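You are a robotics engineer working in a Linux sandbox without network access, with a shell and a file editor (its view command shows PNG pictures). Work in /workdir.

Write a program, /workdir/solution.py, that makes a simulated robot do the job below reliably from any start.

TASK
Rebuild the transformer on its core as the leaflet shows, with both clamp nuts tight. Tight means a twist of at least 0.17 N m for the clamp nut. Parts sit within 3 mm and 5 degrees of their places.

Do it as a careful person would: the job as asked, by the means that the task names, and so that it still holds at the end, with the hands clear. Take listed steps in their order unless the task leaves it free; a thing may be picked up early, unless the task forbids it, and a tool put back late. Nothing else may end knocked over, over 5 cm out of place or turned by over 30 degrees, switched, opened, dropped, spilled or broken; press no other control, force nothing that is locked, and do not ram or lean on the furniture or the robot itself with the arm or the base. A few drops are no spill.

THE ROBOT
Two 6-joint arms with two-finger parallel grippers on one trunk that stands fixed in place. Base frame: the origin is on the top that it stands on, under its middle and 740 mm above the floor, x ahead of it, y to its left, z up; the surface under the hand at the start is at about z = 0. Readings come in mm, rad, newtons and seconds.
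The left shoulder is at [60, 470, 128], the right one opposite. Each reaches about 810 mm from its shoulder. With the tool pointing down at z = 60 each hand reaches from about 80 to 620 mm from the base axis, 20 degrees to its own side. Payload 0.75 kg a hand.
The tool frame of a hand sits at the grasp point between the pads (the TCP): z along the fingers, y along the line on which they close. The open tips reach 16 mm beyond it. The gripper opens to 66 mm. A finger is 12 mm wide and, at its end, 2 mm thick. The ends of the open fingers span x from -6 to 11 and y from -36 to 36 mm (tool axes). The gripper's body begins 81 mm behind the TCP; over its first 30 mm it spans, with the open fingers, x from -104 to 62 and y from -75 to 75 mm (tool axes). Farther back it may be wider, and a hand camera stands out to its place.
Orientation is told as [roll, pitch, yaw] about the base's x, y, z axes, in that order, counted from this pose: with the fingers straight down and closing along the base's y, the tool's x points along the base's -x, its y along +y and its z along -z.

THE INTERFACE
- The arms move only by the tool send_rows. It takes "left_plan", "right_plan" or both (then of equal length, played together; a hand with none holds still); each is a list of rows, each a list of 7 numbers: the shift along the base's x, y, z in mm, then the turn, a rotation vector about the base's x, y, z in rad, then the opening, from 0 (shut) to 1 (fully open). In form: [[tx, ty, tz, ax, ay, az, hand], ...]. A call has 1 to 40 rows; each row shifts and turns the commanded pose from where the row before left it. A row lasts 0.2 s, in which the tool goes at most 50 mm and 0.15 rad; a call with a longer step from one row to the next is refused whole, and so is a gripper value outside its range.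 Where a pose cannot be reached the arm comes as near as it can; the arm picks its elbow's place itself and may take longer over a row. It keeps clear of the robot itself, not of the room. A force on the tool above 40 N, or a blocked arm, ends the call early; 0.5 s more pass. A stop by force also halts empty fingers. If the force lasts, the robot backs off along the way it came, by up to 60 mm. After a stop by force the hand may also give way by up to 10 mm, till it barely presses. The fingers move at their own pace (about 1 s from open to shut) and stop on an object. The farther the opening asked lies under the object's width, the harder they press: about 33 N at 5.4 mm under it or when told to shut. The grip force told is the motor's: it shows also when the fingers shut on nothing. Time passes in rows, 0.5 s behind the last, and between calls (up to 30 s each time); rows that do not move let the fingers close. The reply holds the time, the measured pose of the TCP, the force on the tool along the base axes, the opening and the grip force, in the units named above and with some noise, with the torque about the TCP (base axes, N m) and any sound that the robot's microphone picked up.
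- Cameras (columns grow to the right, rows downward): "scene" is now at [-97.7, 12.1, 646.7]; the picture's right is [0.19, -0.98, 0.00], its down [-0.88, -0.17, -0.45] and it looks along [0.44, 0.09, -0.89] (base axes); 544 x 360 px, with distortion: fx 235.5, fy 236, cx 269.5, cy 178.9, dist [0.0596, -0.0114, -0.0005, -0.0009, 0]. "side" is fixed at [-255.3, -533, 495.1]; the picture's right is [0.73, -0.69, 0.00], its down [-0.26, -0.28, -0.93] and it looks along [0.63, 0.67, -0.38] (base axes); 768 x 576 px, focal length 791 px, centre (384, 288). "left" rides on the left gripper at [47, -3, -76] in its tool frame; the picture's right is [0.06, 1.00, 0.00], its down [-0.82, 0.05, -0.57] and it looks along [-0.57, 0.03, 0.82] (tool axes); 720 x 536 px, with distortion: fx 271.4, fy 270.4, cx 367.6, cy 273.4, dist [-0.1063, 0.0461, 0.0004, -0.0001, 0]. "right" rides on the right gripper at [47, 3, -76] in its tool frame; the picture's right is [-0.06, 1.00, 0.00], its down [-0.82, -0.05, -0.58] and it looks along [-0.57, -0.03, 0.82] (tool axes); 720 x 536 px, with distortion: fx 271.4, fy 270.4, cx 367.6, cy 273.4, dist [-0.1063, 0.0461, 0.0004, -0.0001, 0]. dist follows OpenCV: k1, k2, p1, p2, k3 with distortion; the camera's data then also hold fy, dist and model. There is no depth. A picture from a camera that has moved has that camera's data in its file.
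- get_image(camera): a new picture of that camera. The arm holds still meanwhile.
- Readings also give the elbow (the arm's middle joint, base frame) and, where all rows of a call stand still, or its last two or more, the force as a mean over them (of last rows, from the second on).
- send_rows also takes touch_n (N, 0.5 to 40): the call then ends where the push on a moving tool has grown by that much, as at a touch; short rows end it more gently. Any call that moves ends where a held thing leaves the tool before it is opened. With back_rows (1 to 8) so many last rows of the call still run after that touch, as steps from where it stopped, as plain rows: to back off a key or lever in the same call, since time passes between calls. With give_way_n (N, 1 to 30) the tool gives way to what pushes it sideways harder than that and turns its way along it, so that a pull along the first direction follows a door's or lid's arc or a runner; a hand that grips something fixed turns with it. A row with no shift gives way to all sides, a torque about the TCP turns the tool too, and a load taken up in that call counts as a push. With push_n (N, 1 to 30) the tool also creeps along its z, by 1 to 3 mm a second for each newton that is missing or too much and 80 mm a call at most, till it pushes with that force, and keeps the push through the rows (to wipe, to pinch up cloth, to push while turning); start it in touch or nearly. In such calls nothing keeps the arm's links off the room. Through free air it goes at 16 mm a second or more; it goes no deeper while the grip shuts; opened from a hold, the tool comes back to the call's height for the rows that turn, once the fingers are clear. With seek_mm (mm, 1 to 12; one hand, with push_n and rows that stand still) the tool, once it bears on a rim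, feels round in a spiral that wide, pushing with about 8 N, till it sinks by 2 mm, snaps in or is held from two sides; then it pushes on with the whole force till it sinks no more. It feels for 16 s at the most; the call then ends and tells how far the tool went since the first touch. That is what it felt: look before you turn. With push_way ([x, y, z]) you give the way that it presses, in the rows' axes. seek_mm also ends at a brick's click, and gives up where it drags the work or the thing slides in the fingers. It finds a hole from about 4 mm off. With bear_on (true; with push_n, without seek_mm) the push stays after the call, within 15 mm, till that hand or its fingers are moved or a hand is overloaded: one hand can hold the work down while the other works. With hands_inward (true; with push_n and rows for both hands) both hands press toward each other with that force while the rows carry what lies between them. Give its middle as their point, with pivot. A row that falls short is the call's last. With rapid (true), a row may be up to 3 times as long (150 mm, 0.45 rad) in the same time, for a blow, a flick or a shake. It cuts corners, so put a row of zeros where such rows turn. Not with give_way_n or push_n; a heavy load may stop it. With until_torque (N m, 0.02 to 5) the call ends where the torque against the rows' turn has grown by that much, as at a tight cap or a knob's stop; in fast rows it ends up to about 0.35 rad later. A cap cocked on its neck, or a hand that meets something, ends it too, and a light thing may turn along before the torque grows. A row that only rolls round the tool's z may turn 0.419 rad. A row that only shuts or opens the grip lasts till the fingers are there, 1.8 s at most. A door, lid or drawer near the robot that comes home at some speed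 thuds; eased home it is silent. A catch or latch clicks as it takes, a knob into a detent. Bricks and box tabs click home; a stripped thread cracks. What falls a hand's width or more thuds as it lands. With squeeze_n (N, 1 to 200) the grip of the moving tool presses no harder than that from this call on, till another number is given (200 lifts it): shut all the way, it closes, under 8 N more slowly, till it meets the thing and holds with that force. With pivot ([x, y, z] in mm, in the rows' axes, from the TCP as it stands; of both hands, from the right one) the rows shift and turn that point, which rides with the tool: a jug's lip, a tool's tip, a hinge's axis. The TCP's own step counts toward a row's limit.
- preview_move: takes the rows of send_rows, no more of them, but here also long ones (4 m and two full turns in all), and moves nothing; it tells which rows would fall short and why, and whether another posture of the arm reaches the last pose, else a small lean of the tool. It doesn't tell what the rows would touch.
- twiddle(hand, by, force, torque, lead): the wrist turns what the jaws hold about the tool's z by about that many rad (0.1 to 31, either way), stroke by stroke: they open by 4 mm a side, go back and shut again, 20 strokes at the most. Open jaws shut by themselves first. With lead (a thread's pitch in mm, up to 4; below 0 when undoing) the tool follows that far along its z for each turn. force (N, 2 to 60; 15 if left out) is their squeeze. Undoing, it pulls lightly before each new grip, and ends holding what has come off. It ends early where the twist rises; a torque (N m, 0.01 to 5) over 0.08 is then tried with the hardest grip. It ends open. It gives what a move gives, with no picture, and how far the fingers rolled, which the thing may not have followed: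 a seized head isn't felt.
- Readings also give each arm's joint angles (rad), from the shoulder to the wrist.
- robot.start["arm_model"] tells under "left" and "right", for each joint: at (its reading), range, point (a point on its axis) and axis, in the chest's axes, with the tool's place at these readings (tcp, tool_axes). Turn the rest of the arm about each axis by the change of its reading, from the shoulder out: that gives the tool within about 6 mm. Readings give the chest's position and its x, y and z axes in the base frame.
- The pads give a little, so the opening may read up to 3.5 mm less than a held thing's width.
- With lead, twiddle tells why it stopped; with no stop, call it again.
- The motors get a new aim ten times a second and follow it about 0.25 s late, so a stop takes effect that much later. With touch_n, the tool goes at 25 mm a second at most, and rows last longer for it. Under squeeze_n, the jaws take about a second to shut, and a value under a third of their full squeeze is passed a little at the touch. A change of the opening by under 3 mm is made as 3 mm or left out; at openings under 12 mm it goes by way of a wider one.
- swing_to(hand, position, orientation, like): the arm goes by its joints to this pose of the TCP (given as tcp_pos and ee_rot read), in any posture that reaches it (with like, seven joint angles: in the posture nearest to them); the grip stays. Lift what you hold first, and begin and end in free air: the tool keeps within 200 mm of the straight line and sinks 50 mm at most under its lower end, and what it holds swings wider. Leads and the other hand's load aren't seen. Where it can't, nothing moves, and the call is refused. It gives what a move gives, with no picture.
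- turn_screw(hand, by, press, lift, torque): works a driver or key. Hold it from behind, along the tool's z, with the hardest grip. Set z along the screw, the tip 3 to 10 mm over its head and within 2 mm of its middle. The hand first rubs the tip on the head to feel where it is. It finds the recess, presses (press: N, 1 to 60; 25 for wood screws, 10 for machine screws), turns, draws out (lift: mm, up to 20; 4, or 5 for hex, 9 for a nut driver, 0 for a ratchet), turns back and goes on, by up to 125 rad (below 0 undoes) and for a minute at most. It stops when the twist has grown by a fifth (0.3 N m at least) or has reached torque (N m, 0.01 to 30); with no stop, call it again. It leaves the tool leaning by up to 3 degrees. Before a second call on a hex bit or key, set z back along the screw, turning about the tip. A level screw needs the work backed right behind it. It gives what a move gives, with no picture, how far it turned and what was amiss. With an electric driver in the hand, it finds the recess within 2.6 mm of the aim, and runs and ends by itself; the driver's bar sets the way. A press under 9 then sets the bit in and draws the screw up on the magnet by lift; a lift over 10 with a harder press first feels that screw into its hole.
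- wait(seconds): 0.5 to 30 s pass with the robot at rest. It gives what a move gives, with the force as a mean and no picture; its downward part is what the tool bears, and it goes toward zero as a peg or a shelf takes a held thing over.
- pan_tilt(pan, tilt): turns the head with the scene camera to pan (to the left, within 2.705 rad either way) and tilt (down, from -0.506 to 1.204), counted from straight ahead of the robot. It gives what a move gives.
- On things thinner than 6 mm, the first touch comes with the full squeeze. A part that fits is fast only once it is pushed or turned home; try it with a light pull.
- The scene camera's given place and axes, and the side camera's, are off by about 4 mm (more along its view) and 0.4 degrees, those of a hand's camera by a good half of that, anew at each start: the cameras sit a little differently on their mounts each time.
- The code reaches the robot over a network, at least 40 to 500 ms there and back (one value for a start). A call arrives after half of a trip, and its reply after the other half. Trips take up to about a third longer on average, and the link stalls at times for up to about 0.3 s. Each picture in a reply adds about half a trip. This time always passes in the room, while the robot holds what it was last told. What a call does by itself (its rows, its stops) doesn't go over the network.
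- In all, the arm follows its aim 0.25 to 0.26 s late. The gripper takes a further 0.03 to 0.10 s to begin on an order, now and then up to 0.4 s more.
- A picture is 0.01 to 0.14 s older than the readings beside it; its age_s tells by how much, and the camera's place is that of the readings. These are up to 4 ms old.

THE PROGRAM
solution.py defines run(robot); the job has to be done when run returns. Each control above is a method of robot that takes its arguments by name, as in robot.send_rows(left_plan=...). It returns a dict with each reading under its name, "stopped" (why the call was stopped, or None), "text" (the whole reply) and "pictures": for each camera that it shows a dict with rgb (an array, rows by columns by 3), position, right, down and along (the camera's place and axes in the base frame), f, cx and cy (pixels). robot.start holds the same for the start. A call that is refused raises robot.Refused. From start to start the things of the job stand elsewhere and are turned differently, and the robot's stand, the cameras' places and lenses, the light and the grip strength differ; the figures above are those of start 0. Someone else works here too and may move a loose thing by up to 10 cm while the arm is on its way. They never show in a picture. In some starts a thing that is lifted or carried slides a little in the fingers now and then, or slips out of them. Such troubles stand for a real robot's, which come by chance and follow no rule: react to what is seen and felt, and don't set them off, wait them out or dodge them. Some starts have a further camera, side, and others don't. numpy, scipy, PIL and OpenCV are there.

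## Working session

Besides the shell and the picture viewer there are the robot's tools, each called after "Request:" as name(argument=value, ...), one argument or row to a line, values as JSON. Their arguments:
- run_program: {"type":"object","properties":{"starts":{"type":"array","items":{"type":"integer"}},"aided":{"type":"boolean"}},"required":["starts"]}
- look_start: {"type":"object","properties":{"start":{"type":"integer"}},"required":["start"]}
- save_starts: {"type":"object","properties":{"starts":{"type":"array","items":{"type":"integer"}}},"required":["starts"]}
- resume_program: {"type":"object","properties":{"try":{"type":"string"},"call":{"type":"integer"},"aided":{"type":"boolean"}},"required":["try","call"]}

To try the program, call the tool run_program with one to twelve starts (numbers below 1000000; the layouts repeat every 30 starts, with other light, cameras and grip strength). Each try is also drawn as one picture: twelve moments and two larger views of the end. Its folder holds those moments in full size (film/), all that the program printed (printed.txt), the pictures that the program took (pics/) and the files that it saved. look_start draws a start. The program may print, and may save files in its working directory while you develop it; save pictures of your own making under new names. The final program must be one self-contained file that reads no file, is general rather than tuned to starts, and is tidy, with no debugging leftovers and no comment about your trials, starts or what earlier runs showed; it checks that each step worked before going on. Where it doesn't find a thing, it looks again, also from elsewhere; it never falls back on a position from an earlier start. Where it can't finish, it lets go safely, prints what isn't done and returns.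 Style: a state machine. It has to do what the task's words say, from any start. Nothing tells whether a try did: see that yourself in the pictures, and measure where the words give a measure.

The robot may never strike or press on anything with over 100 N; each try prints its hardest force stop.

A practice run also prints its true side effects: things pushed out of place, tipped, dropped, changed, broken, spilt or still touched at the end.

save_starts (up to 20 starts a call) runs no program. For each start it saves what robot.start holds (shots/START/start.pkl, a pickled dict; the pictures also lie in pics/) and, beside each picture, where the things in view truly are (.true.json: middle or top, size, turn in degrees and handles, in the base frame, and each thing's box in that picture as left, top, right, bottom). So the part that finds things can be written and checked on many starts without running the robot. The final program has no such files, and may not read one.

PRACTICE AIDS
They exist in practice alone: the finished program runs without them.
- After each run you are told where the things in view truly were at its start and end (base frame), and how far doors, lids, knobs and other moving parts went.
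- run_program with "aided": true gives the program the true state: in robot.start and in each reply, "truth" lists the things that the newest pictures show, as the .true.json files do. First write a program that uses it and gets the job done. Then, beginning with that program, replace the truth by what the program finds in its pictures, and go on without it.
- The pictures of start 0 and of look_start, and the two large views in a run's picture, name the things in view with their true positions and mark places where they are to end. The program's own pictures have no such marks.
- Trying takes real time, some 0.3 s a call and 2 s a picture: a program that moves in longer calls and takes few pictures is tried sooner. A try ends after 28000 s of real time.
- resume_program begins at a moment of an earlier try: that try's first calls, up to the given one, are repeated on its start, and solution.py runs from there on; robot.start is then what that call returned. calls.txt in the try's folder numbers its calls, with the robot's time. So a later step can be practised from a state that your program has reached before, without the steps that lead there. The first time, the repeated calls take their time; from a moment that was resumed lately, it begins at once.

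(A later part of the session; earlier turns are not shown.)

```bash
cd /workdir && sed -n 520,1000p solution.py
```

```text
    J = (view.project(moved) - view.project(points)).reshape(len(free), -1) / 1e-2
    metric = J @ J.T / len(points)
    swarm = random.normal(size=(3000, len(free))) * 1.2
    swarm[0] = 0
    for blur in (6, 4, 3, 2, 1.5):
        parents = swarm[np.argsort(-rate(swarm, blur))[:40]]
        spread = np.linalg.cholesky(np.linalg.inv(metric / (0.5 * blur) ** 2 + 4 * np.eye(len(free))))
        swarm = np.vstack([parents, np.repeat(parents, 15, 0) + random.normal(size=(600, len(free))) @ spread.T])
    starts = []
    for a in swarm[np.argsort(-rate(swarm, 1.5))[:200]]:
        if len(starts) < tries and all((a - b) @ metric @ (a - b) > 9 for b in starts):
            starts.append(a)
    fits = [Fit(view, shape, T, free, others, attached, a, spans=(5, 3, 2.5)) for a in starts]
    merit = lambda fit: fit.score - 0.002 * fit.amounts @ fit.amounts
    if shape.repeat is not None:            # a stripe may have been taken for the edge
        best = max(fits, key=merit)
        step = np.linalg.solve(metric + np.eye(len(free)), J @ (
            view.project(points + best.pose[:3, :3] @ shape.repeat) - view.project(points)).ravel() / len(points))
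        fits += [Fit(view, shape, T, free, others, attached, best.amounts + side * step, (3, 2.5)) for side in (1, -1)]
    return max(fits, key=merit)


# ---------------------------------------------------------------- finding things on the table

CELL = 2.5
GRID = np.stack(np.meshgrid(np.arange(-30, 720, CELL), np.arange(-480, 480, CELL)), -1)
HEIGHTS = {"core": 6, "bare winding": 19, "taped winding": 19, "yoke": 16, "clamp bar": 10, "shunt": 9, "nut": 14}


def fill_hull(image, points):
    cv2.fillConvexPoly(image, cv2.convexHull(np.int32(np.rint(points * 16))), 1, shift=4)


class Survey:
    """What a view shows of the table, redrawn from straight above at any height."""

    def __init__(self, view, bodies):
        self.view, self.bodies = view, list(bodies)
        self.layers = {}
        logs, seen = self.layer(0), self.seen(0)
        self.table = np.median(logs[seen], axis=0) if seen.any() else np.zeros(2)
        level = np.uint8(np.clip(np.where(seen, logs[..., 0], self.table[0]) * 40, 0, 255))
        self.brightness = cv2.GaussianBlur(cv2.medianBlur(level, 101) / 40, (0, 0), 3)

    def layer(self, z):
        if z not in self.layers:
            pixels, eye = self.view.project(np.dstack([GRID, np.full(GRID.shape[:2], z)])), self.view.camera[:3, 3]
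            usable = self.view.inside(pixels) & (norm(GRID - eye[:2], axis=2) < 1.75 * eye[2])
            self.layers[z] = np.log(self.view.colours(pixels) + 8) @ CHANNELS.T, usable
        return self.layers[z][0]

    def seen(self, z):
        """Where the layer at this height is in the picture and not hidden by a known body."""
        eye = self.view.camera[:3, 3]
        hidden = np.zeros(GRID.shape[:2], np.uint8)
        for shape, T in self.bodies:
            for _, _, corners in shape.solids:
                sight = apply(T, corners) - eye
                shadow = eye + sight * (z - eye[2]) / np.minimum(sight[:, 2:], -10)
                fill_hull(hidden, (shadow[:, :2] - GRID[0, 0]) / CELL)
        return self.layers[z][1] & (cv2.dilate(hidden, np.ones((5, 5))) == 0)

    def evidence(self, kind):
        """How much each cell looks like this kind's footprint, both at its foot and at its top."""
        maps = []
        for z in (0, HEIGHTS[kind]):
            logs = self.layer(z)
            darker, redder = self.brightness - logs[..., 0], logs[..., 1] - self.table[1]
            maps.append({"bare winding": redder - 0.15, "taped winding": -redder - 0.3,
                         "clamp bar": np.minimum(np.hypot(darker, 1.5 * redder), 0.3),
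                         "core": np.minimum(darker, 0.45) - 0.15}.get(kind, darker))
        seen = np.float32(self.seen(0) & self.seen(HEIGHTS[kind]))
        return np.float32(np.maximum(np.minimum(*maps), 0)) * seen, seen

    def match(self, kind):
        """For each cell, the best correlation with the footprint over all turns, and that turn."""
        evidence, seen = self.evidence(kind)
        half = int(norm(SHAPES[kind].corners()[:, :2], axis=1).max() / CELL) + 6
        yaws = np.linspace(0, math.pi, 1 if kind == "nut" else max(16, half), endpoint=False)
        scores = []
        for yaw in yaws:
            fine = np.zeros((4 * (2 * half + 1),) * 2, np.float32)
            for _, _, corners in SHAPES[kind].solids:
                fill_hull(fine, (apply(flat_pose(0, 0, yaw), corners)[:, :2] / CELL + half) * 4 + 1.5)
            footprint = cv2.resize(fine, None, fx=0.25, fy=0.25, interpolation=cv2.INTER_AREA)
            window = np.float32(cv2.GaussianBlur(footprint, (0, 0), 2) > 0.03)
            footprint = cv2.GaussianBlur(footprint, (0, 0), 0.8) * window
            total = lambda image, kernel: cv2.filter2D(image, -1, kernel, borderType=cv2.BORDER_CONSTANT)
            count = total(seen, window) + 1
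            e, f = total(evidence, window) / count, total(seen, footprint) / count
            ee, ff = total(evidence ** 2, window) / count, total(seen, footprint ** 2) / count
            correlation = (total(evidence, footprint) / count - e * f) / np.sqrt(
                (abs(ee - e * e) + 0.03 ** 2) * (abs(ff - f * f) + 0.002))
            scores.append(correlation * np.sqrt(abs(f) * count / footprint.sum()))
        return np.max(scores, 0), yaws[np.argmax(scores, 0)]

    def find(self, kinds, least_scores):
        """Places (kind, x, y, yaw, score) for the listed kinds: the large ones first, each hiding its cells."""
        found = []
        groups = (("bare winding", "taped winding"), ("core",), ("yoke", "clamp bar"), ("shunt", "nut"))
        for group, least in zip(groups, least_scores):
            wanted = [kind for kind in kinds if kind in group]
            matches = {kind: self.match(kind) for kind in set(wanted)}
            while wanted:
                kind = max(wanted, key=lambda k: matches[k][0].max())
                wanted.remove(kind)
                score, yaw = matches[kind]
                cell = np.unravel_index(score.argmax(), score.shape)
                if score[cell] < least:
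                    continue
                found.append((kind, *GRID[cell], yaw[cell], score[cell]))
                T = flat_pose(*found[-1][1:4])
                self.bodies.append((SHAPES[kind], T))
                size = abs(SHAPES[kind].corners()[:, :2]).max(0) + 12
                taken = (abs((GRID - T[:2, 3]) @ T[:2, :2]) < size).all(-1)
                for score, _ in matches.values():
                    score[taken] = 0
        return found


def find_leaflet(view):
    """The leaflet's pose: along its edges the paper is less red than what lies round it."""
    redness = np.log(view.rgb + 8) @ CHANNELS[1]
    paper = np.clip(np.median(redness) - redness, -0.05, 0.12)
    edge = [(y, 0, 0, 1) for y in np.linspace(-195, 195, 20)]
    edge += [(side * 210, h, -side, 0) for side in (1, -1) for h in np.linspace(20, 170, 10)]
    edge = np.array(edge)
    best = np.array([520.0, 0, 0])
    for step, counts in ((16, (15, 20, 4)), (6, (3, 3, 3)), (3, (2, 2, 2))):
        axes = [np.arange(-n, n + 1) * s for n, s in zip(counts, (step, step, step / 200))]
        places = best + np.stack(np.meshgrid(*axes), -1).reshape(-1, 3)
        turn, scores = np.exp(1j * places[:, 2:]), 0
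        for inward in (1, -1):
            y, h = (edge[:, :2] + inward * (step + 3) * edge[:, 2:]).T
            level = (0.454 * h + 1j * y) * turn + places[:, :1] + 1j * places[:, 1:2]
            pixels = view.project(np.dstack([level.real, level.imag, 0.891 * h + 0 * level.real]))
            u, r = np.clip(np.rint(pixels), 0, view.size - 1).astype(int).transpose(2, 0, 1)
            scores = scores + inward * paper[r, u].mean(1)
        best = places[scores.argmax()]
    return flat_pose(*best)


# ---------------------------------------------------------------- the arms

def turn_between(axis, u, v):
    """The angle about an axis that takes the direction u to v."""
    return math.atan2(axis @ np.cross(u, v), u @ v - (axis @ u) * (axis @ v))


class Chain:
    """Forward and inverse kinematics of one six-joint arm with a spherical wrist."""

    def __init__(self, model, chest):
        real = [i for i, axis in enumerate(model["axis"]) if any(axis)]
        self.at, self.range = np.array(model["at"])[real], np.array(model["range"])[real]
        self.axes = unit(np.array(model["axis"])[real])
        self.points = np.array(model["point"])[real] + chest
        u, _, v = np.linalg.svd(np.array(model["tool_axes"]).T)
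        self.tool = pose(np.array(model["tcp"]) + chest, u @ v)
        self.shoulder = self.points[1]

    def links(self, q):
        """The rigid motion of each link from the model's posture."""
        moves = [np.eye(4)]
        for axis, point, angle in zip(self.axes, self.points, q - self.at):
            R = rotation(axis * angle)
            moves.append(moves[-1] @ pose(point - R @ point, R))
        return moves[1:]

    def forward(self, q):
        return self.links(q)[-1] @ self.tool

    def twists(self, q):
        """Each joint's twist in the base frame."""
        moves = self.links(q)
        axes = np.array([T[:3, :3] @ a for T, a in zip(moves, self.axes)])
        points = np.array([apply(T, p) for T, p in zip(moves, self.points)])
        return np.c_[np.cross(points, axes), axes]

    def jacobian(self, q):
        """How the joints shift the TCP and turn the tool."""
        twists = self.twists(q)
        return np.c_[twists[:, :3] + np.cross(twists[:, 3:], self.forward(q)[:3, 3]), twists[:, 3:]].T

    def wrist(self, T):
        return apply(T @ inverse(self.tool), self.points[4])

    def solve(self, T):
        """Joint angles for a tool pose, elbow up; the arm is left stretched for a pose out of reach."""
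        a, (_, shoulder, elbow, _, wrist, _) = self.axes, self.points
        upper, fore, goal = elbow - shoulder, wrist - elbow, self.wrist(T) - shoulder
        t0 = turn_between(a[0], upper + fore, goal)
        bend = turn_between(a[2], upper, fore)
        cosine = (goal @ goal - upper @ upper - fore @ fore) / (2 * norm(upper) * norm(fore))
        t2 = math.copysign(math.acos(np.clip(cosine, -1, 1)), bend) - bend
        t1 = turn_between(a[1], upper + rotation(a[2] * t2) @ fore, rotation(-a[0] * t0) @ goal)
        arm = rotation(a[0] * t0) @ rotation(a[1] * t1) @ rotation(a[2] * t2)
        rest = arm.T @ T[:3, :3] @ self.tool[:3, :3].T
        bend = turn_between(a[4], a[3], a[5])
        t4 = math.copysign(math.acos(np.clip(a[3] @ rest @ a[5], -1, 1)), bend) - bend
        t3 = turn_between(a[3], rotation(a[4] * t4) @ a[5], rest @ a[5])
        t5 = turn_between(a[5], a[4], (rotation(a[3] * t3) @ rotation(a[4] * t4)).T @ rest @ a[4])
        return wrap(self.at + (t0, t1, t2, t3, t4, t5))


class Trouble(Exception):
    """A step didn't work."""


class Belief:
    """A Kalman filter over the arms' calibration errors and the places of the things on the table."""

    def __init__(self):
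        self.mean, self.covariance = np.zeros(0), np.zeros((0, 0))

    def add(self, values, sigmas):
        index = np.arange(len(values)) + len(self.mean)
        self.mean = np.pad(self.mean, (0, len(values)))
        self.covariance = np.pad(self.covariance, (0, len(values)))
        self.reset(index, values, sigmas)
        return index

    def reset(self, index, values, sigmas):
        self.mean[index] = values
        self.covariance[index] = self.covariance[:, index] = 0
        self.covariance[index, index] = np.square(sigmas)

    def derive(self, index, values, sigmas, source, slopes):
        """Start variables afresh whose errors also follow, by these slopes, those of the source variables."""
        self.reset(index, values, sigmas)
        shared = slopes @ self.covariance[source]
        self.covariance[index] += shared
        self.covariance[:, index] += shared.T
        self.covariance[np.ix_(index, index)] += shared[:, source] @ slopes.T

    def loosen(self, index, sigmas):
        self.covariance[index, index] += np.square(sigmas)

    def spread(self, index, twists, noise):
        """Six twists that span what the given variables and the noise leave open."""
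        S = twists.T @ self.covariance[np.ix_(index, index)] @ twists + noise.T @ noise
        return np.linalg.cholesky(S).T

    def update(self, index, twists, free, fit):
        """Take in a Fit that was made along the twists of spread."""
        gain = self.covariance[:, index] @ twists @ np.linalg.inv(free)
        change = gain @ fit.amounts
        self.mean += change
        self.covariance -= gain @ (np.eye(6) - np.linalg.inv(fit.information)) @ gain.T
        self.covariance += np.diag((0.03 * change) ** 2)


JOINT_ERRORS = np.array([25, 12, 20, 45, 35, 30]) / 1000
MOUNT_ERRORS = (2.2, 2.2, 3.0, 0.25, 0.25, 0.25)
PICTURE_NOISE = (0.4, 0.4, 0.4, 0.12, 0.12, 0.12)
READING_WEIGHTS = 1 / np.array([0.08] * 3 + [0.0006] * 9)
ROW_TURN = 0.13
TRIM_LIMIT = np.array([20, 50, 60, 25, 45, 40]) / 1000
LEAST_STRETCH, EASY_STRETCH, FULL_STRETCH = 200, 555, 597       # from the shoulder to the wrist
EASY_MOMENT, MOST_MOMENT = 10.8, 11.4       # N m that the shoulder has to lift
MOST_OVERHANG = 95                          # a wall may stand close beside the robot
SHOULDER_STIFFNESS = 180000                 # N mm for each rad
FINE_JOINTS = [0, 1, 4]                     # waist, shoulder and wrist pitch


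class Arm:
    """One arm with its camera. Poses are true ones: the calibration errors are taken out."""

    def __init__(self, robot, side, belief):
        start = robot.start
        self.robot, self.side, self.belief = robot, side, belief
        self.chain = Chain(start["arm_model"][side], np.array(start["chest position"]))
        self.roll_sign = np.sign(self.chain.axes[5] @ self.chain.tool[:3, 2])
        self.index = belief.add(np.zeros(12), [*JOINT_ERRORS, *np.ones(6)])
        self.way = np.zeros(6)              # the way each joint last turned, against its friction
        self.free_trim = np.zeros(6)        # the trim with nothing in the hand
        self.grip = 1.0
        self.width = None                   # of the thing that it holds
        self.calibrated = False
        self.read(start)
        self.aim = pose(self.chain.forward(self.q + self.lag(self.q))[:3, 3], DOWN)
        self.given_mount = inverse(self.chain.forward(self.q)) @ View(start["pictures"][side]).camera

    def read(self, reply):
        """Blend the coarse joint angles with the finer reading of the tool's pose."""
        get = lambda name: np.array(reply[f"{self.side}_{name}"], float)
        q = np.delete(get("joint angles"), 2)
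        told = pose(get("tcp_pos"), Rotation.from_euler("xyz", get("ee_rot")).as_matrix() @ DOWN)
        rows = np.vstack([self.chain.jacobian(q), np.eye(6)]) * READING_WEIGHTS[:, None]
        error = np.r_[difference(told, self.chain.forward(q)), np.zeros(6)] * READING_WEIGHTS
        self.q = q + np.linalg.lstsq(rows, error, rcond=None)[0]
        self.opening, self.reply = float(get("opening")), reply
        self.push, self.twist = get("force")[2], -get("wrist_torque") @ told[:3, 2]

    @property
    def offsets(self):
        return self.belief.mean[self.index[:6]]

    @property
    def tool(self):
        return self.chain.forward(self.q + self.offsets)

    @property
    def mount(self):
        return self.given_mount @ screw(self.belief.mean[self.index[6:]] @ freedoms(np.eye(4), MOUNT_ERRORS))

    @property
    def camera(self):
        return self.tool @ self.mount

    def joints_for(self, T):
        return self.chain.solve(T) - self.offsets

    @property
    def camera_twists(self):
        """How each calibration error moves the camera."""
        return np.vstack([self.chain.twists(self.q + self.offsets), freedoms(self.camera, MOUNT_ERRORS)])

    def stretch(self, T):
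        return norm(self.chain.wrist(T) - self.chain.shoulder)

    def overhang(self, T):
        """How far the back of the upper arm swings out sideways beyond the shoulder."""
        if norm((self.chain.wrist(T) - self.chain.shoulder)[:2]) > 330:
            return 0.0
        waist, shoulder = self.chain.solve(T)[:2]
        return (25 - 300 * math.sin(shoulder)) * math.sin(waist) + 20 * math.cos(waist)

    def strain(self, T, weight=0.0):
        """Zero for an easy pose, about one at the end of the arm's reach or strength, infinite beyond."""
        wrist, tool = self.chain.wrist(T) - self.chain.shoulder, T[:3, 3] - self.chain.shoulder
        stretch, moment = norm(wrist), (13.2 * norm(wrist[:2]) + (3.4 + weight) * norm(tool[:2])) / 1000
        if not LEAST_STRETCH < stretch < FULL_STRETCH or moment > MOST_MOMENT or self.overhang(T) > MOST_OVERHANG:
            return math.inf
        q, spare = self.joints_for(T), np.array([0.15] * 5 + [0.15 + 0.5 * lean_of(T)])
        if (q < self.chain.range[:, 0] + spare).any() or (q > self.chain.range[:, 1] - spare).any() or q[4] < 0.4:
            return math.inf
        return ((max(0, stretch - EASY_STRETCH) / (FULL_STRETCH - EASY_STRETCH)) ** 2
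                + (max(0, moment - EASY_MOMENT) / (MOST_MOMENT - EASY_MOMENT)) ** 2 + 0.01 * q[5] ** 2)

    def within_reach(self, T):
        """The pose, leaned about the TCP if the arm is too short for it, too bent, or has no room behind it."""
        axis = unit(np.cross(T[:3, 3] - self.chain.shoulder, UP))
        for _ in range(120):
            too_bent = lean_of(T) > 0.3 and self.chain.solve(T)[4] > self.chain.range[4, 1] - 0.1
            outward = int(too_bent or self.stretch(T) > FULL_STRETCH) - int(self.overhang(T) > MOST_OVERHANG)
            if not outward or lean_of(T) > 1.2:
                break
            T = pose(T[:3, 3], rotation(0.01 * outward * axis) @ T[:3, :3])
        return T

    def view(self):
        view = View(self.robot.get_image(camera=self.side)["pictures"][self.side])
        view.camera = self.camera
        return view

    def lag(self, q):
        """How far each joint's aim has to lead it, against gravity and friction."""
        reach = norm((self.chain.wrist(self.chain.forward(q)) - self.chain.shoulder)[:2])
        sag = np.array([0, 3.3 - reach / 26, -3 - reach / 37, 0, 0, 0])
        friction = np.array([1.5, reach / 40, 6, 1.5, 2.5, 1.5])
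        return (sag + self.way * friction) / 1000

    @property
    def trim(self):
        """How much more the aim leads the joints now than lag expects."""
        return np.clip(self.chain.solve(self.aim) - self.q - self.lag(self.q), -TRIM_LIMIT, TRIM_LIMIT)

    def send(self, aims, rest=1, row_turn=0.149, **options):
        """Command these poses in turn, and rest for some rows. Gives True at the stop that the options ask for."""
        rows = []
        for last, aim in zip([self.aim, *aims], aims):
            step = difference(aim, last)
            count = math.ceil(max(norm(step[:3]) / 49, norm(step[3:]) / row_turn, 1))
            rows += [step / count] * count
        rows += [np.zeros(6)] * rest
        for k in range(0, len(rows), 40):
            plan = [[*map(float, row), self.grip] for row in rows[k:k + 40]]
            self.read(self.robot.send_rows(**{f"{self.side}_plan": plan}, **options))
            self.aim = reduce(stepped, rows[k:k + 40], self.aim)
            stopped, fell_short = self.reply["stopped"] or "", "out of reach" in self.reply["text"]
            if stopped or fell_short:
                self.way[:] = 0
                self.aim = self.chain.forward(self.q + self.lag(self.q))
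            if self.width and ("left the tool" in stopped or self.opening < self.width - 4.5):
                self.width = None
                raise Trouble("the part slipped out of the fingers")
            if "grew" in stopped:
                return True
            if stopped:
                raise Trouble(f"the {self.side} hand met something")
            if fell_short:
                break
        return False

    def follow(self, path):
        """Go through joint postures, taking up each joint's play where it turns back."""
        trim, aims = self.trim, []
        for last, q in zip([self.q, *path], path):
            self.way = np.where(abs(q - last) > 0.001, np.sign(q - last), self.way)
            aims.append(self.chain.forward(q + self.lag(q) + trim))
        self.send(aims)

    def line(self, start, goal, pace):
        """Poses from one to another, swinging round the shoulder; the wrist rolls within its range."""
        ends, centre = [], self.chain.shoulder * (1, 1, 0)
        for T in (start, goal):
            lean = np.cross(-UP, T[:3, 2])
            lean = unit(lean) * math.acos(np.clip(-T[2, 2], -1, 1))
            yaw = yaw_of(rotation(-lean) @ T[:3, :3] @ DOWN)
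            x, y, z = T[:3, 3] - centre
            rolled = math.atan2(*(self.chain.wrist(T) - centre)[1::-1]) - self.roll_sign * self.chain.solve(T)[5]
            ends.append(np.r_[math.hypot(x, y), z, math.atan2(y, x), lean[:2], rolled + wrap(yaw - rolled)])
        a, b = ends
        length = math.hypot(*(b - a)[:2], (b - a)[2] * max(a[0], b[0]))
        count = math.ceil(max(length / pace, norm(b[3:] - a[3:]) / ROW_TURN, 1))
        return [self.within_reach(tool_pose(centre + (r * math.cos(w), r * math.sin(w), z), yaw, lean))
                for r, z, w, *lean, yaw in np.linspace(a, b, count + 1)[1:]]

    def move(self, *goals, pace=30):
        """Go through the goals, with a halt at each corner."""
        poses = []
        for start, goal in zip([self.tool, *goals], goals):
            poses += poses[-1:] + self.line(start, goal, pace)
        self.follow([self.joints_for(T) for T in poses])

    def relax(self):
        """Stop pressing on anything."""
        self.way[:] = 0
        self.send([self.chain.forward(self.q + self.lag(self.q) + self.free_trim)])

    @property
    def rolled(self):
        """The angle of the wrist's last joint, counted about the tool's z."""
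        return self.roll_sign * self.q[5]

    def roll(self, angle, pace=0.4, rest=2, **options):
        angles = np.linspace(0, angle, math.ceil(abs(angle) / pace) + 1)[1:]
        return self.send([self.aim @ flat_pose(0, 0, part) for part in angles], rest, 0.41, **options)

    def nudge(self, goal, point, tolerance, height_tolerance=1.2, tries=14):
        """Bring a point in the tool's frame to its goal, with one joint for each direction."""
        for attempt in range(tries):
            here = apply(self.tool, point)
            twists = self.chain.twists(self.q + self.offsets)[FINE_JOINTS]
            J = (twists[:, :3] + np.cross(twists[:, 3:], here)).T
            turns = np.linalg.solve(J, apply(goal, point) - here)
            across, down, outward = turns * norm(J, axis=0)
            slack = tolerance * (1 + attempt / tries)
            wanted = np.array([abs(across) > slack, abs(down) > height_tolerance, abs(outward) > slack])
            if not wanted.any():
                return True
            q = self.q.copy()
            q[FINE_JOINTS] += turns * wanted * (0.8, 0.6, 0.8)
            self.follow([q])
        return False

    def dip(self, depth):
        """Lower the tool by the shoulder alone, which leaves it in line; gives how far it sank."""
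        before = self.tool[2, 3]
        step = np.eye(6)[1] * depth / norm((self.tool[:3, 3] - self.chain.shoulder)[:2])
        self.follow([self.q + step * share for share in (0.5, 1)])
        return before - self.tool[2, 3]

    def sink(self, remaining, steer=lambda: None):
        """Lower the hand in small steps till nothing remains or it rests on something."""
        backlog = 0.0
        while remaining() > 0 and backlog < (4 if self.push > 5 else 8):
            steer()
            backlog = max(0.0, backlog + 2.2 - 1.15 * self.dip(2.2))

    def press(self, force):
        """Bear down by the shoulder alone, which doesn't make the fingertips skid."""
        reach = norm((self.tool[:3, 3] - self.chain.shoulder)[:2])
        for _ in range(7):
            if self.push > force - 2:
                break
            turn = np.eye(6)[1] * min(force - self.push, 10) * reach / SHOULDER_STIFFNESS
            self.send([self.chain.forward(self.chain.solve(self.aim) + share * turn) for share in (0.5, 1)], 3)

    def open(self, width):
```

```bash
cd /workdir && sed -n 1000,1480p solution.py
```

```text
    def open(self, width):
        self.grip, self.width = width / 66, None
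        self.send([], 2)

    def close(self, width):
        """Shut the fingers; gives True if they hold a thing of this width."""
        self.grip, self.free_trim = 0.0, self.trim
        self.send([], 2)
        self.width = width if -3.5 < self.opening - width < 2 else None
        return self.width is not None


# ---------------------------------------------------------------- what is known of the table

KINDS = ("leaflet", "core", "bare winding", "taped winding", "yoke", "clamp bar", "shunt", "shunt")
THREAD_LENGTH = 6.0                         # from where a nut takes hold of its stud down to the bar
HEAD_ERRORS = (4, 4, 6, 0.4, 0.4, 0.4)
GOOD_FIT = {"core": 0.45, "bare winding": 0.4, "taped winding": 0.4, "yoke": 0.27, "clamp bar": 0.42,
            "shunt": 0.33, "nut": 0.3}


class Thing:
    """A thing lies on the table, or it rides on a carrier: a hand or the core."""

    def __init__(self, kind, belief):
        self.kind, self.belief = kind, belief
        self.lie = kind                     # the name of its shape as it lies now
        self.index = belief.add(np.array([400, 0, 0]), np.ones(3))
        self.found = False
        self.doubts = 0                     # times in a row that it was not where it was looked for
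        self.inspected = False              # seen from close by where it lies now
        self.fallen = False                 # it isn't known which side is up
        self.carrier, self.riding = None, None
        self.seat = None

    @property
    def shape(self):
        return SHAPES[self.lie]

    @property
    def pose(self):
        if self.carrier is None:
            return flat_pose(*self.belief.mean[self.index])
        return (self.carrier.tool if isinstance(self.carrier, Arm) else self.carrier.pose) @ self.riding

    def lay(self, place, sigmas, source, twists, ray=UP):
        """It lies at this place, as told by a camera or a hand whose errors move it by these twists."""
        shifts = twists[:, :3] + np.cross(twists[:, 3:], (*place[:2], 0))
        shifts -= np.outer(shifts[:, 2], ray / ray[2])
        self.belief.derive(self.index, place, sigmas, source, np.c_[shifts[:, :2], twists[:, 5]].T)
        self.found, self.inspected, self.carrier = True, False, None

    def stir(self, size=1.0):
        """It may have been pushed a little."""
        self.belief.loosen(self.index, size * np.array([0.6, 0.6, 0.01]))

    def lose(self, fallen=False):
        """It isn't where it was thought to be; that place is kept as the first one to search."""
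        self.belief.reset(self.index, (*self.pose[:2, 3], yaw_of(self.pose)), np.ones(3))
        self.found, self.carrier, self.seat = False, None, None
        self.doubts += 1
        self.fallen = self.kind != "core" and (fallen or self.doubts > 1)


class Nut(Thing):
    def __init__(self, belief):
        super().__init__("nut", belief)
        self.gap = THREAD_LENGTH            # how far it still has to go down its stud
        self.tight = False
        self.tries = 0

    @property
    def on_stud(self):
        """Its pose on the core."""
        return pose((self.seat.x, 0, self.seat.z + self.gap))

    @property
    def is_high(self):
        return self.gap > 0.7


class World:
    """The arms and the things, kept up to date from the pictures."""

    def __init__(self, robot):
        self.robot, self.belief = robot, Belief()
        self.arms = [Arm(robot, side, self.belief) for side in ("left", "right")]
        self.head = self.belief.add(np.zeros(6), np.ones(6))
        self.stand = stand_shape([arm.chain.shoulder for arm in self.arms])
        self.leaflet, self.core, *self.parts = (Thing(kind, self.belief) for kind in KINDS)
        self.nuts = [Nut(self.belief), Nut(self.belief)]
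        self.parts += self.nuts
        for arm in self.arms:
            view = View(robot.start["pictures"][arm.side])
            self.sight_fingers(arm, view)

    def bodies(self, without=()):
        things = (self.leaflet, self.core, *self.parts)
        placed = [thing for thing in things if thing.found and (thing.carrier is not self.core or self.core.found)]
        return [(thing.shape, thing.pose) for thing in placed if thing not in without]

    def obstacles(self, without=()):
        return np.vstack([self.stand.cloud, *(apply(T, shape.cloud) for shape, T in self.bodies(without))])

    def loose(self):
        return [thing for thing in (self.core, *self.parts) if thing.carrier is None]

    def missing(self):
        return [thing for thing in self.loose() if not thing.found]

    def riders(self, carrier):
        return [part for part in self.parts if part.carrier is carrier]

    def load(self, arm):
        return next(iter(self.riders(arm)), None)

    def survey_from_head(self):
        view = View(self.robot.get_image(camera="scene")["pictures"]["scene"])
        twists = freedoms(view.camera, HEAD_ERRORS)
        view.camera = screw(self.belief.mean[self.head] @ twists) @ view.camera
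        T = find_leaflet(view)
        self.leaflet.lay((*T[:2, 3], yaw_of(T)), (4, 4, 0.02), self.head, twists, T[:3, 3] - view.camera[:3, 3])
        sought = [thing for thing in self.loose() if (thing is not self.core if thing.found else thing.doubts < 3)]
        self.survey(view, sought, self.head, twists, [], (0.6, 0.6, 0.6, 0.6))

    def survey_from_hand(self, arm, view):
        fingers = (finger_shape(arm.opening), arm.tool)
        self.survey(view, self.missing(), arm.index, arm.camera_twists, [fingers], (0.7, 0.7, 0.7, 0.85))

    def survey(self, view, sought, source, twists, hands, least_scores):
        """Look for things over the whole view; those still near their known places are left as they are."""
        bodies = [(self.stand, np.eye(4)), *hands, *self.bodies(sought)]
        places = Survey(view, bodies).find([thing.kind for thing in sought], least_scores)
        gap = lambda thing, place: norm(thing.pose[:2, 3] - place[1:3]) if thing.found else 500
        pairs = [(thing, place) for thing in sought for place in places if place[0] == thing.kind]
        while pairs:
            thing, place = min(pairs, key=lambda pair: gap(*pair))
            pairs = [pair for pair in pairs if pair[0] is not thing and pair[1] is not place]
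            if gap(thing, place) > 12:
                thing.lay(place[1:4], (3, 3, 0.08), source, twists, (*place[1:3], 0) - view.camera[:3, 3])

    def sight_fingers(self, arm, view):
        """The fingers in the hand's own picture tell how its camera is mounted."""
        view.camera = arm.camera
        index, twists = arm.index[6:], -arm.camera_twists[6:]
        free = self.belief.spread(index, twists, freedoms(view.camera, (0.3, 0.3, 0.3, 0.05, 0.05, 0.05)))
        fit = search(view, finger_edges(), arm.tool, free)
        if fit.score > 0.6:
            self.belief.update(index, twists, free, fit)

    def screens(self, arm, without):
        """The bodies that may hide a thing from a hand's camera."""
        near = [(shape, T) for shape, T in self.bodies(without) if norm(T[:2, 3] - arm.tool[:2, 3]) < 300]
        return [(finger_shape(arm.opening), arm.tool), *near]

    def sight(self, arm, view, thing, least=None):
        """Fit a thing that stands on the table. Gives its pose as this arm has it here, or None."""
        T = thing.pose
        index = np.r_[arm.index, thing.index]
        twists = np.vstack([-arm.camera_twists, freedoms(pose(T[:3, 3]), (1, 1, 0, 0, 0, math.degrees(1)))])
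        free = self.belief.spread(index, twists, freedoms(view.camera, PICTURE_NOISE))
        riders = self.riders(thing)
        screens, attached = self.screens(arm, [thing, *riders]), [(part.shape, part.riding) for part in riders]
        fit = search(view, thing.shape, T, free, screens, attached)
        if "winding" in thing.kind and not thing.inspected:
            turned = search(view, thing.shape, T @ flat_pose(0, 0, math.pi / 2), free, screens)
            if turned.score > fit.score:
                fit = turned
                self.belief.mean[thing.index[2]] += math.pi / 2
        if fit.score < (least or GOOD_FIT[thing.kind]) or fit.count < 25:
            return None
        seen = inverse(view.camera) @ fit.pose
        self.belief.update(index, twists, free, fit)
        view.camera = arm.camera
        return view.camera @ seen

    def sight_core(self, arm, view):
        """Like sight; a poor fit is tried again with room for a push."""
        seen = self.sight(arm, view, self.core, 0.6)
        if seen is None:
            self.core.stir(8)
            seen = self.sight(arm, view, self.core)
        return seen

    def fit_near(self, arm, view, part, T, free):
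        return search(view, part.shape, T, free, self.screens(arm, [part]))

    def sight_near(self, arm, view, part, T, free, least=None):
        """Fit a part that is off the table near this pose. Gives its pose, or None."""
        fit = self.fit_near(arm, view, part, T, free)
        return fit.pose if fit.score > (least or GOOD_FIT[part.kind]) and fit.count > 15 else None

    def weigh_lies(self, arm, view, part, guesses):
        """Fit each guess (merit, lie, pose) at how a fallen part lies to one more view; with none, begin them."""
        sigmas = (1, 1, 0.4, 0, 0, 2) if guesses else (6, 6, 0, 0, 0, 15)
        guesses = guesses or [(0, lie, part.pose @ flat_pose(0, 0, turn * QUARTER / 2)) for lie in SHAPES
                              if lie.startswith(part.kind) for turn in range(8 if lie == "nut on edge" else 1)]
        weighed = []
        for merit, lie, T in guesses:
            fit = search(view, SHAPES[lie], T, freedoms(T, sigmas), self.screens(arm, [part]))
            weighed.append((merit + fit.score - 0.004 * fit.amounts @ fit.amounts, lie, fit.pose))
        return sorted(weighed, key=lambda guess: -guess[0])[:5]


# ---------------------------------------------------------------- planning

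# A part's place on the core: x along the core, z of its underside, and the z at which it begins to go on.
Seat = namedtuple("Seat", "kind x z entry")
SEATS = (Seat("bare winding", 0, 22.7, 70.7), Seat("shunt", -24, 41.7, 70.7), Seat("shunt", 24, 41.7, 70.7),
         Seat("taped winding", 0, 50.7, 70.7), Seat("yoke", 0, 70.7, 70.7), Seat("clamp bar", 0, 86.7, STUD_TOP),
         Seat("nut", -STUD_X, 96.7, STUD_TOP), Seat("nut", STUD_X, 96.7, STUD_TOP))

# Where the fingers can take each kind: x, y, height of their tips, yaw, width, cost.
# A part is fitted with a hold that costs nothing; the others only serve to bring it nearer.
WINDING_HOLDS = [(0, 0, 6, 0, 58, 0), (0, 23, 6, 0, 12, 1), (0, -23, 6, 0, 12, 1),
                 (24, 0, 6, QUARTER, 14, 1), (-24, 0, 6, QUARTER, 14, 1)]
HOLDS = {
    "core": [(0, 0, 28, 0, 32, 0)],
    "bare winding": WINDING_HOLDS,
    "taped winding": WINDING_HOLDS,
    "yoke": [(0, 0, 4, 0, 32, 0), (14, 0, 4, 0, 32, 2), (-14, 0, 4, 0, 32, 2)],
    "clamp bar": [(0, 0, 2.5, 0, 24, 0), (18, 0, 2.5, 0, 24, 2), (-18, 0, 2.5, 0, 24, 2)],
    "shunt": [(0, 0, 2.5, 0, 40, 0), (0, 0, 2.5, QUARTER, 14, 0.1)],
    "nut": [(0, 0, 3, yaw, 23.6, 0) for yaw in np.arange(6) * math.pi / 6],
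    "yoke on edge": [(0, 0, 19, 0, 16, 0)],
    "clamp bar on edge": [(0, 0, 13, 0, 10, 0)],
    "shunt on edge": [(0, 0, 7, QUARTER, 9, 0)],
    "nut upside down": [(0, 0, 2.5, yaw, 23.6, 0) for yaw in np.arange(6) * math.pi / 6],
    "nut on edge": [(-3.5, 0, 4, 0, 23.6, 0)],
}
# Turns that set a fallen part right. A block is tipped till it falls flat; a nut is turned by a quarter at a time.
TURNS = {
    "yoke on edge": [(0.75, 0, 0), (-0.75, 0, 0)],
    "clamp bar on edge": [(0.7, 0, 0), (-0.7, 0, 0)],
    "shunt on edge": [(0, 0.87, 0), (0, -0.87, 0)],
    "nut upside down": [QUARTER * np.array([math.sin(a), -math.cos(a), 0]) for a in np.arange(12) * math.pi / 6],
    "nut on edge": [(0, QUARTER, 0)],
}
PAD = np.array([0, 0, 13.0])                # the middle of the pads in the tool's frame
TIP = 17.7
GRIP_POINT = np.array([0.8, 0, TIP])        # between the fingertips, near the axis that the wrist rolls about
WEIGHTS = {"bare winding": 3.0, "taped winding": 3.0, "yoke": 3.8, "clamp bar": 3.0}
NEAR_RADIUS, FAR_RADIUS = 290, 528          # the ring round a shoulder in which parts are fitted best
MOST_MISFIT = 17                            # how far outside that ring they still can be
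RELAY_COST = 2.5

Grasp = namedtuple("Grasp", "pose width opening cost fitting")
# One trip of a thing: to its seat (target in the core's frame), or, with no seat, to a target on the table.
Trip = namedtuple("Trip", "cost arm thing grasp target seat sliding", defaults=(None, False))


@lru_cache(maxsize=None)
def grasps(lie):
    """Tool poses in a thing's frame, upright and leaned about the line on which the fingers close."""
    found = []
    for x, y, tip, yaw, width, cost in HOLDS[lie]:
        for half in (0, math.pi):
            for lean in (0, 12, -12, 24, -24, 36, -36, 46, -46):
                contact = tool_pose((x, y, tip + TIP - PAD[2] + abs(lean) / 15), yaw + half)
                G = contact @ pose(axes=rotation((0, rad(lean), 0))) @ pose(-PAD)
                opening = min(66, round(width) + (14 if width < 20 else 18))
                found.append(Grasp(G, width, opening, cost + (lean / 22) ** 2, cost == 0 and lean == 0))
    return sorted(found, key=lambda grasp: grasp.cost)


def fitting_grasps(kind):
    return [grasp for grasp in grasps(kind) if grasp.fitting]


def effort(arm, T, opening, cloud, weight, rise=12, margin=10):
    """What it costs to work at a tool pose, coming from above; infinite if the hand can't get there."""
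    strain = arm.strain(shifted(T, rise * UP), weight)
    if strain == math.inf or hand_shape(0).lowest(T) < 0.5:
        return math.inf
    gap = min(hand_shape(opening).clearance(arm.within_reach(shifted(T, z * UP)), cloud) for z in (0, 35, 70, 110))
    return math.inf if gap < 1.5 else strain + 4 * max(0, 1 - gap / margin) ** 2


def cheapest(options):
    """The option whose first entry is lowest, or None if there is no finite one."""
    return min((option for option in options if option[0] < math.inf), key=lambda option: option[0], default=None)


class Planner:
    """Chooses arms, grasps and the places where one arm leaves a part for the other."""

    def __init__(self, world):
        self.world = world

    def takes(self, thing, arms=None, choice=None, lifting=True):
        """(cost, arm, grasp) for each way to take a thing where it lies, cheapest first."""
        ways, cloud, weight = [], self.world.obstacles([thing]), lifting * WEIGHTS.get(thing.kind, 0)
        for arm in arms or self.world.arms:
            for grasp in choice or grasps(thing.lie):
                if sum(cost < grasp.cost for cost, way, _ in ways if way is arm) >= 4:
                    break
                cost = effort(arm, thing.pose @ grasp.pose, grasp.opening, cloud, weight)
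                ways.append((grasp.cost + cost, arm, grasp))
        return sorted((way for way in ways if way[0] < math.inf), key=lambda way: way[0])

    def fitting(self, arm, G, opening, seat, cloud):
        """(cost, pose on the core) for the best way round to seat a part that is held with the tool at G."""
        yaws = np.arange(8) * math.pi / 4 if seat.kind == "nut" else (0, math.pi)
        targets = [flat_pose(seat.x, 0, yaw, seat.z) for yaw in yaws]
        return cheapest((3 * effort(arm, self.world.core.pose @ target @ G, opening, cloud, WEIGHTS.get(seat.kind, 0),
                                    seat.entry - seat.z + 10, 3), target) for target in targets)

    def next_trip(self, seat):
        """The trip that brings a part straight to this seat, or else nearer to the arm that can seat it."""
        world, trips = self.world, []
        parts = [part for part in world.parts if part.kind == seat.kind and part.found and not part.seat]
        parts = [part for part in parts if part.carrier] or parts
        if any(part.lie != part.kind for part in parts):
            return self.turn_trip(next(part for part in parts if part.lie != part.kind))
        upright = fitting_grasps(seat.kind)
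        cloud = world.obstacles()
        fits = [(self.fitting(arm, upright[0].pose, upright[0].opening, seat, cloud), arm) for arm in world.arms]
        fits = {arm: fit[0] for fit, arm in fits if fit}
        for part in parts if fits else ():
            for cost, arm, grasp in self.takes(part, list(fits), upright):
                trips.append(Trip(cost + fits[arm], arm, part, grasp, None, seat))
        builder = min(fits, key=fits.get, default=None)
        if builder and all(trip.cost > RELAY_COST + fits[builder] for trip in trips):
            relays = (self.relay(part, builder) or self.slide_trip(part) for part in parts)
            trips += [trip._replace(cost=trip.cost + RELAY_COST + fits[builder]) for trip in relays if trip]
        return cheapest(trips)

    def nut_trip(self, nut):
        """The trip to a nut that is on its stud but not yet tight."""
        takes = self.takes(nut, choice=fitting_grasps("nut"))
        return cheapest(Trip(cost, arm, nut, grasp, flat_pose(nut.seat.x, 0, 0, nut.seat.z), nut.seat)
                        for cost, arm, grasp in takes)

    def free_spots(self, part, cloud, arms):
        """(cost, pose) for the best places to put a part down where these arms reach it with ease."""
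        spots = GRID[56:-56:8, 40:-80:8].reshape(-1, 2)
        room = cKDTree(cloud[:, :2]).query(spots)[0] - abs(part.shape.corners()[:, 1]).max()
        costs = (np.maximum(70 - room, 0) / 45) ** 2 + norm(spots - part.pose[:2, 3], axis=1) / 3000
        for arm in arms:
            costs += (np.maximum(abs(norm(spots - arm.chain.shoulder[:2], axis=1) - 420) - 80, 0) / 70) ** 2
        return [(costs[k], flat_pose(*spots[k], yaw)) for k in np.argsort(costs)[:40]
                for yaw in np.arange(12) * math.pi / 6]

    def relay(self, part, taker, reserved=(), takes=None, retakes=None):
        """A trip to a free place on the table where the taker can pick the part up."""
        cloud, weight = np.vstack([self.world.obstacles([part]), *reserved]), WEIGHTS.get(part.kind, 0)
        work = lambda arm, T, grasp: effort(arm, T @ grasp.pose, grasp.opening, cloud, weight, margin=20)
        best = None
        for cost, arm, grasp in (takes or self.takes(part))[:4]:
            for more, T in self.free_spots(part, cloud, (arm, taker)):
                if best and best.cost < cost + more + 0.3:
                    break
                total = cost + more + work(arm, T, grasp)
                if total < math.inf and part.shape.clearance(T, cloud) > 14:
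                    total += min(work(taker, T, retake) for retake in (retakes or fitting_grasps(part.lie))[:4])
                    best = cheapest([Trip(total, arm, part, grasp, T), *([best] if best else [])])
        return best

    def turn_trip(self, part):
        """The trip that turns a fallen part toward its right side, or first brings it to where that can be done."""
        cloud, weight, best = self.world.obstacles([part]), WEIGHTS.get(part.kind, 0), None
        for tilt in map(part.shape.tipped, TURNS[part.lie]):
            choice = [grasp for grasp in grasps(part.lie) if (tilt @ grasp.pose)[2, 2] < -0.63]
            for cost, arm, grasp in self.takes(part, choice=choice)[:4]:
                for more, T in self.free_spots(part, cloud, [arm]):
                    if best and best.cost < cost + more + 0.3:
                        break
                    total = cost + more + effort(arm, T @ tilt @ grasp.pose, grasp.opening, cloud, weight, margin=25)
                    if total < math.inf and part.shape.clearance(T @ tilt, cloud) > 35:
                        best = cheapest([Trip(total, arm, part, grasp, T @ tilt), *([best] if best else [])])
        relays = (self.relay(part, arm, retakes=choice) for arm in self.world.arms)
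        return best or cheapest(filter(None, relays)) or self.slide_trip(part)

    def misfit(self, thing, poses):
        """For poses of a thing, how far its middle, or the worst of the core's studs, is outside the arms' rings."""
        places = [(x, 0, 0) for x in ((-STUD_X, 0, STUD_X) if thing.kind == "core" else (0,))]
        points = np.array([apply(T, places)[:, :2] for T in poses])
        radii = np.array([norm(points - arm.chain.shoulder[:2], axis=2) for arm in self.world.arms])
        return np.maximum(radii - FAR_RADIUS, NEAR_RADIUS - radii).min(0).max(1)

    def slide_trip(self, thing):
        """The trip that drags a heavy thing to where the arms can work on it, or first clears its way."""
        world, start = self.world, thing.pose
        shifts = np.arange(-160, 161, 8)
        steps = np.stack(np.meshgrid(shifts, shifts, (0, 0.2, -0.2, 0.4, -0.4)), -1).reshape(-1, 3)
        moved = lambda step: stepped(start, np.array([*step[:2], 0, 0, 0, step[2]]))
        misfit = self.misfit(thing, [moved(step) for step in steps])
        rank = (norm(steps[:, :2], axis=1) / 45) ** 2 + 2 * abs(steps[:, 2]) + (np.maximum(misfit, 0) / 8) ** 2
        rank[(misfit > MOST_MISFIT / 2) | (norm(steps[:, :2], axis=1) < 10)] = math.inf
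        cloud, takes = world.obstacles([thing]), self.takes(thing, lifting=False)
        movable = [part for part in world.parts if part.found and not part.carrier and part is not thing]
        fixed = cKDTree(world.obstacles([thing, *movable, *world.riders(thing)]))
        best = None
        for k in np.argsort(rank)[:300]:
            if best and best[0] < rank[k]:
                break
            swept = np.vstack([apply(moved(steps[k] * share), thing.shape.cloud)
                               for share in np.linspace(0, 1.15, 7)[1:]])
            if fixed.query(swept, distance_upper_bound=10)[0].min() < 10:
                continue
            blocking = [part for part in movable if part.shape.clearance(part.pose, swept) < 8]
            for cost, arm, grasp in takes[:4]:
                cost += rank[k] + 4 * len(blocking) + max(
                    effort(arm, moved(steps[k] * share) @ grasp.pose, grasp.opening, cloud, 0) for share in (0.5, 1))
                trip = Trip(cost, arm, thing, grasp, moved(steps[k]), sliding=True)
                best = cheapest([(cost, trip, blocking, swept), *([best] if best else [])])
        if best is None:
            return None
        _, trip, blocking, swept = best
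        return self.relay(blocking[0], trip.arm, [swept]) if blocking else trip

# ---------------------------------------------------------------- the job

class State(Enum):
    SURVEY = auto()
    SEARCH = auto()
    PLAN = auto()
    CALIBRATE = auto()
    IDENTIFY = auto()
    TAKE = auto()
    SLIDE = auto()
    SET_DOWN = auto()
    CARRY = auto()
    ALIGN = auto()
    INSERT = auto()
    RUN_NUT = auto()
    TIGHTEN = auto()
    CHECK = auto()
    RECOVER = auto()
    FINISH = auto()
    END = auto()


TAKEN_ERRORS = (1.5, 0.8, 2, 1, 2.5, 1)     # of a part's place in the fingers: before it has been seen there,
KEPT_ERRORS = (0.4, 0.4, 2, 0.5, 1.5, 0.5)  # since then,
SLID_ERRORS = (4, 0.8, 5, 1, 7, 1)          # and if it has slid
SEATED_ERRORS = (1.5, 1.5, 1.2, 1, 1, 1.5)
ON_STUD_ERRORS = (0.5, 0.5, 3, 0, 0, 0)
SEARCH_PLACES = [(420, 100), (420, -100), (450, 280), (450, -280), (200, 130), (200, -130), (600, 100), (600, -100),
                 (280, 400), (280, -400)]
ENTRY_OFFSETS = [(0, 0), (0, 0), (1, 0), (-1, 0), (0, 1), (0, -1), (0, 0)]
MOST_TROUBLES = 25
MOST_NUT_TRIES = 4
ROLL_LIMIT, PITCH = 2.8, 1.0
PRESSED_FROM, PRESSED_TO = rad(72), rad(17)     # the closing line's angles to the bar with both fingertips on it
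BAR_PUSH, PRESSED_TURN = 18, rad(95)
SNUG_TWIST, TIGHT_TWIST, WRIST_FRICTION = 0.145, 0.17, 0.01


def top_of(thing):
    return LEG_TOP if thing.kind == "core" else thing.shape.height


class Job:
    """The state machine: each state is a method that gives the next state."""

    def __init__(self, robot):
        self.world = World(robot)
        self.planner = Planner(self.world)
        self.state = State.SURVEY
        self.trip = None
        self.core_seen = None               # the core's pose as the working arm last had it
        self.troubles = 0
        self.misses = 0                     # times that the part in hand has not gone on
        self.searched = 0                   # places looked at for what is missing

    def run(self):
        while self.state is not State.END:
            self.advance()
        self.report()

    def advance(self):
        try:
            self.state = getattr(self, self.state.name.lower())()
        except (Trouble, self.world.robot.Refused) as trouble:
            print(f"{self.state.name}: {trouble}")
            self.troubles += 1
            self.state = State.RECOVER if self.troubles < MOST_TROUBLES + 5 else State.END

    def open_seats(self):
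        return [seat for seat in SEATS if all(part.seat != seat for part in self.world.parts)]
```

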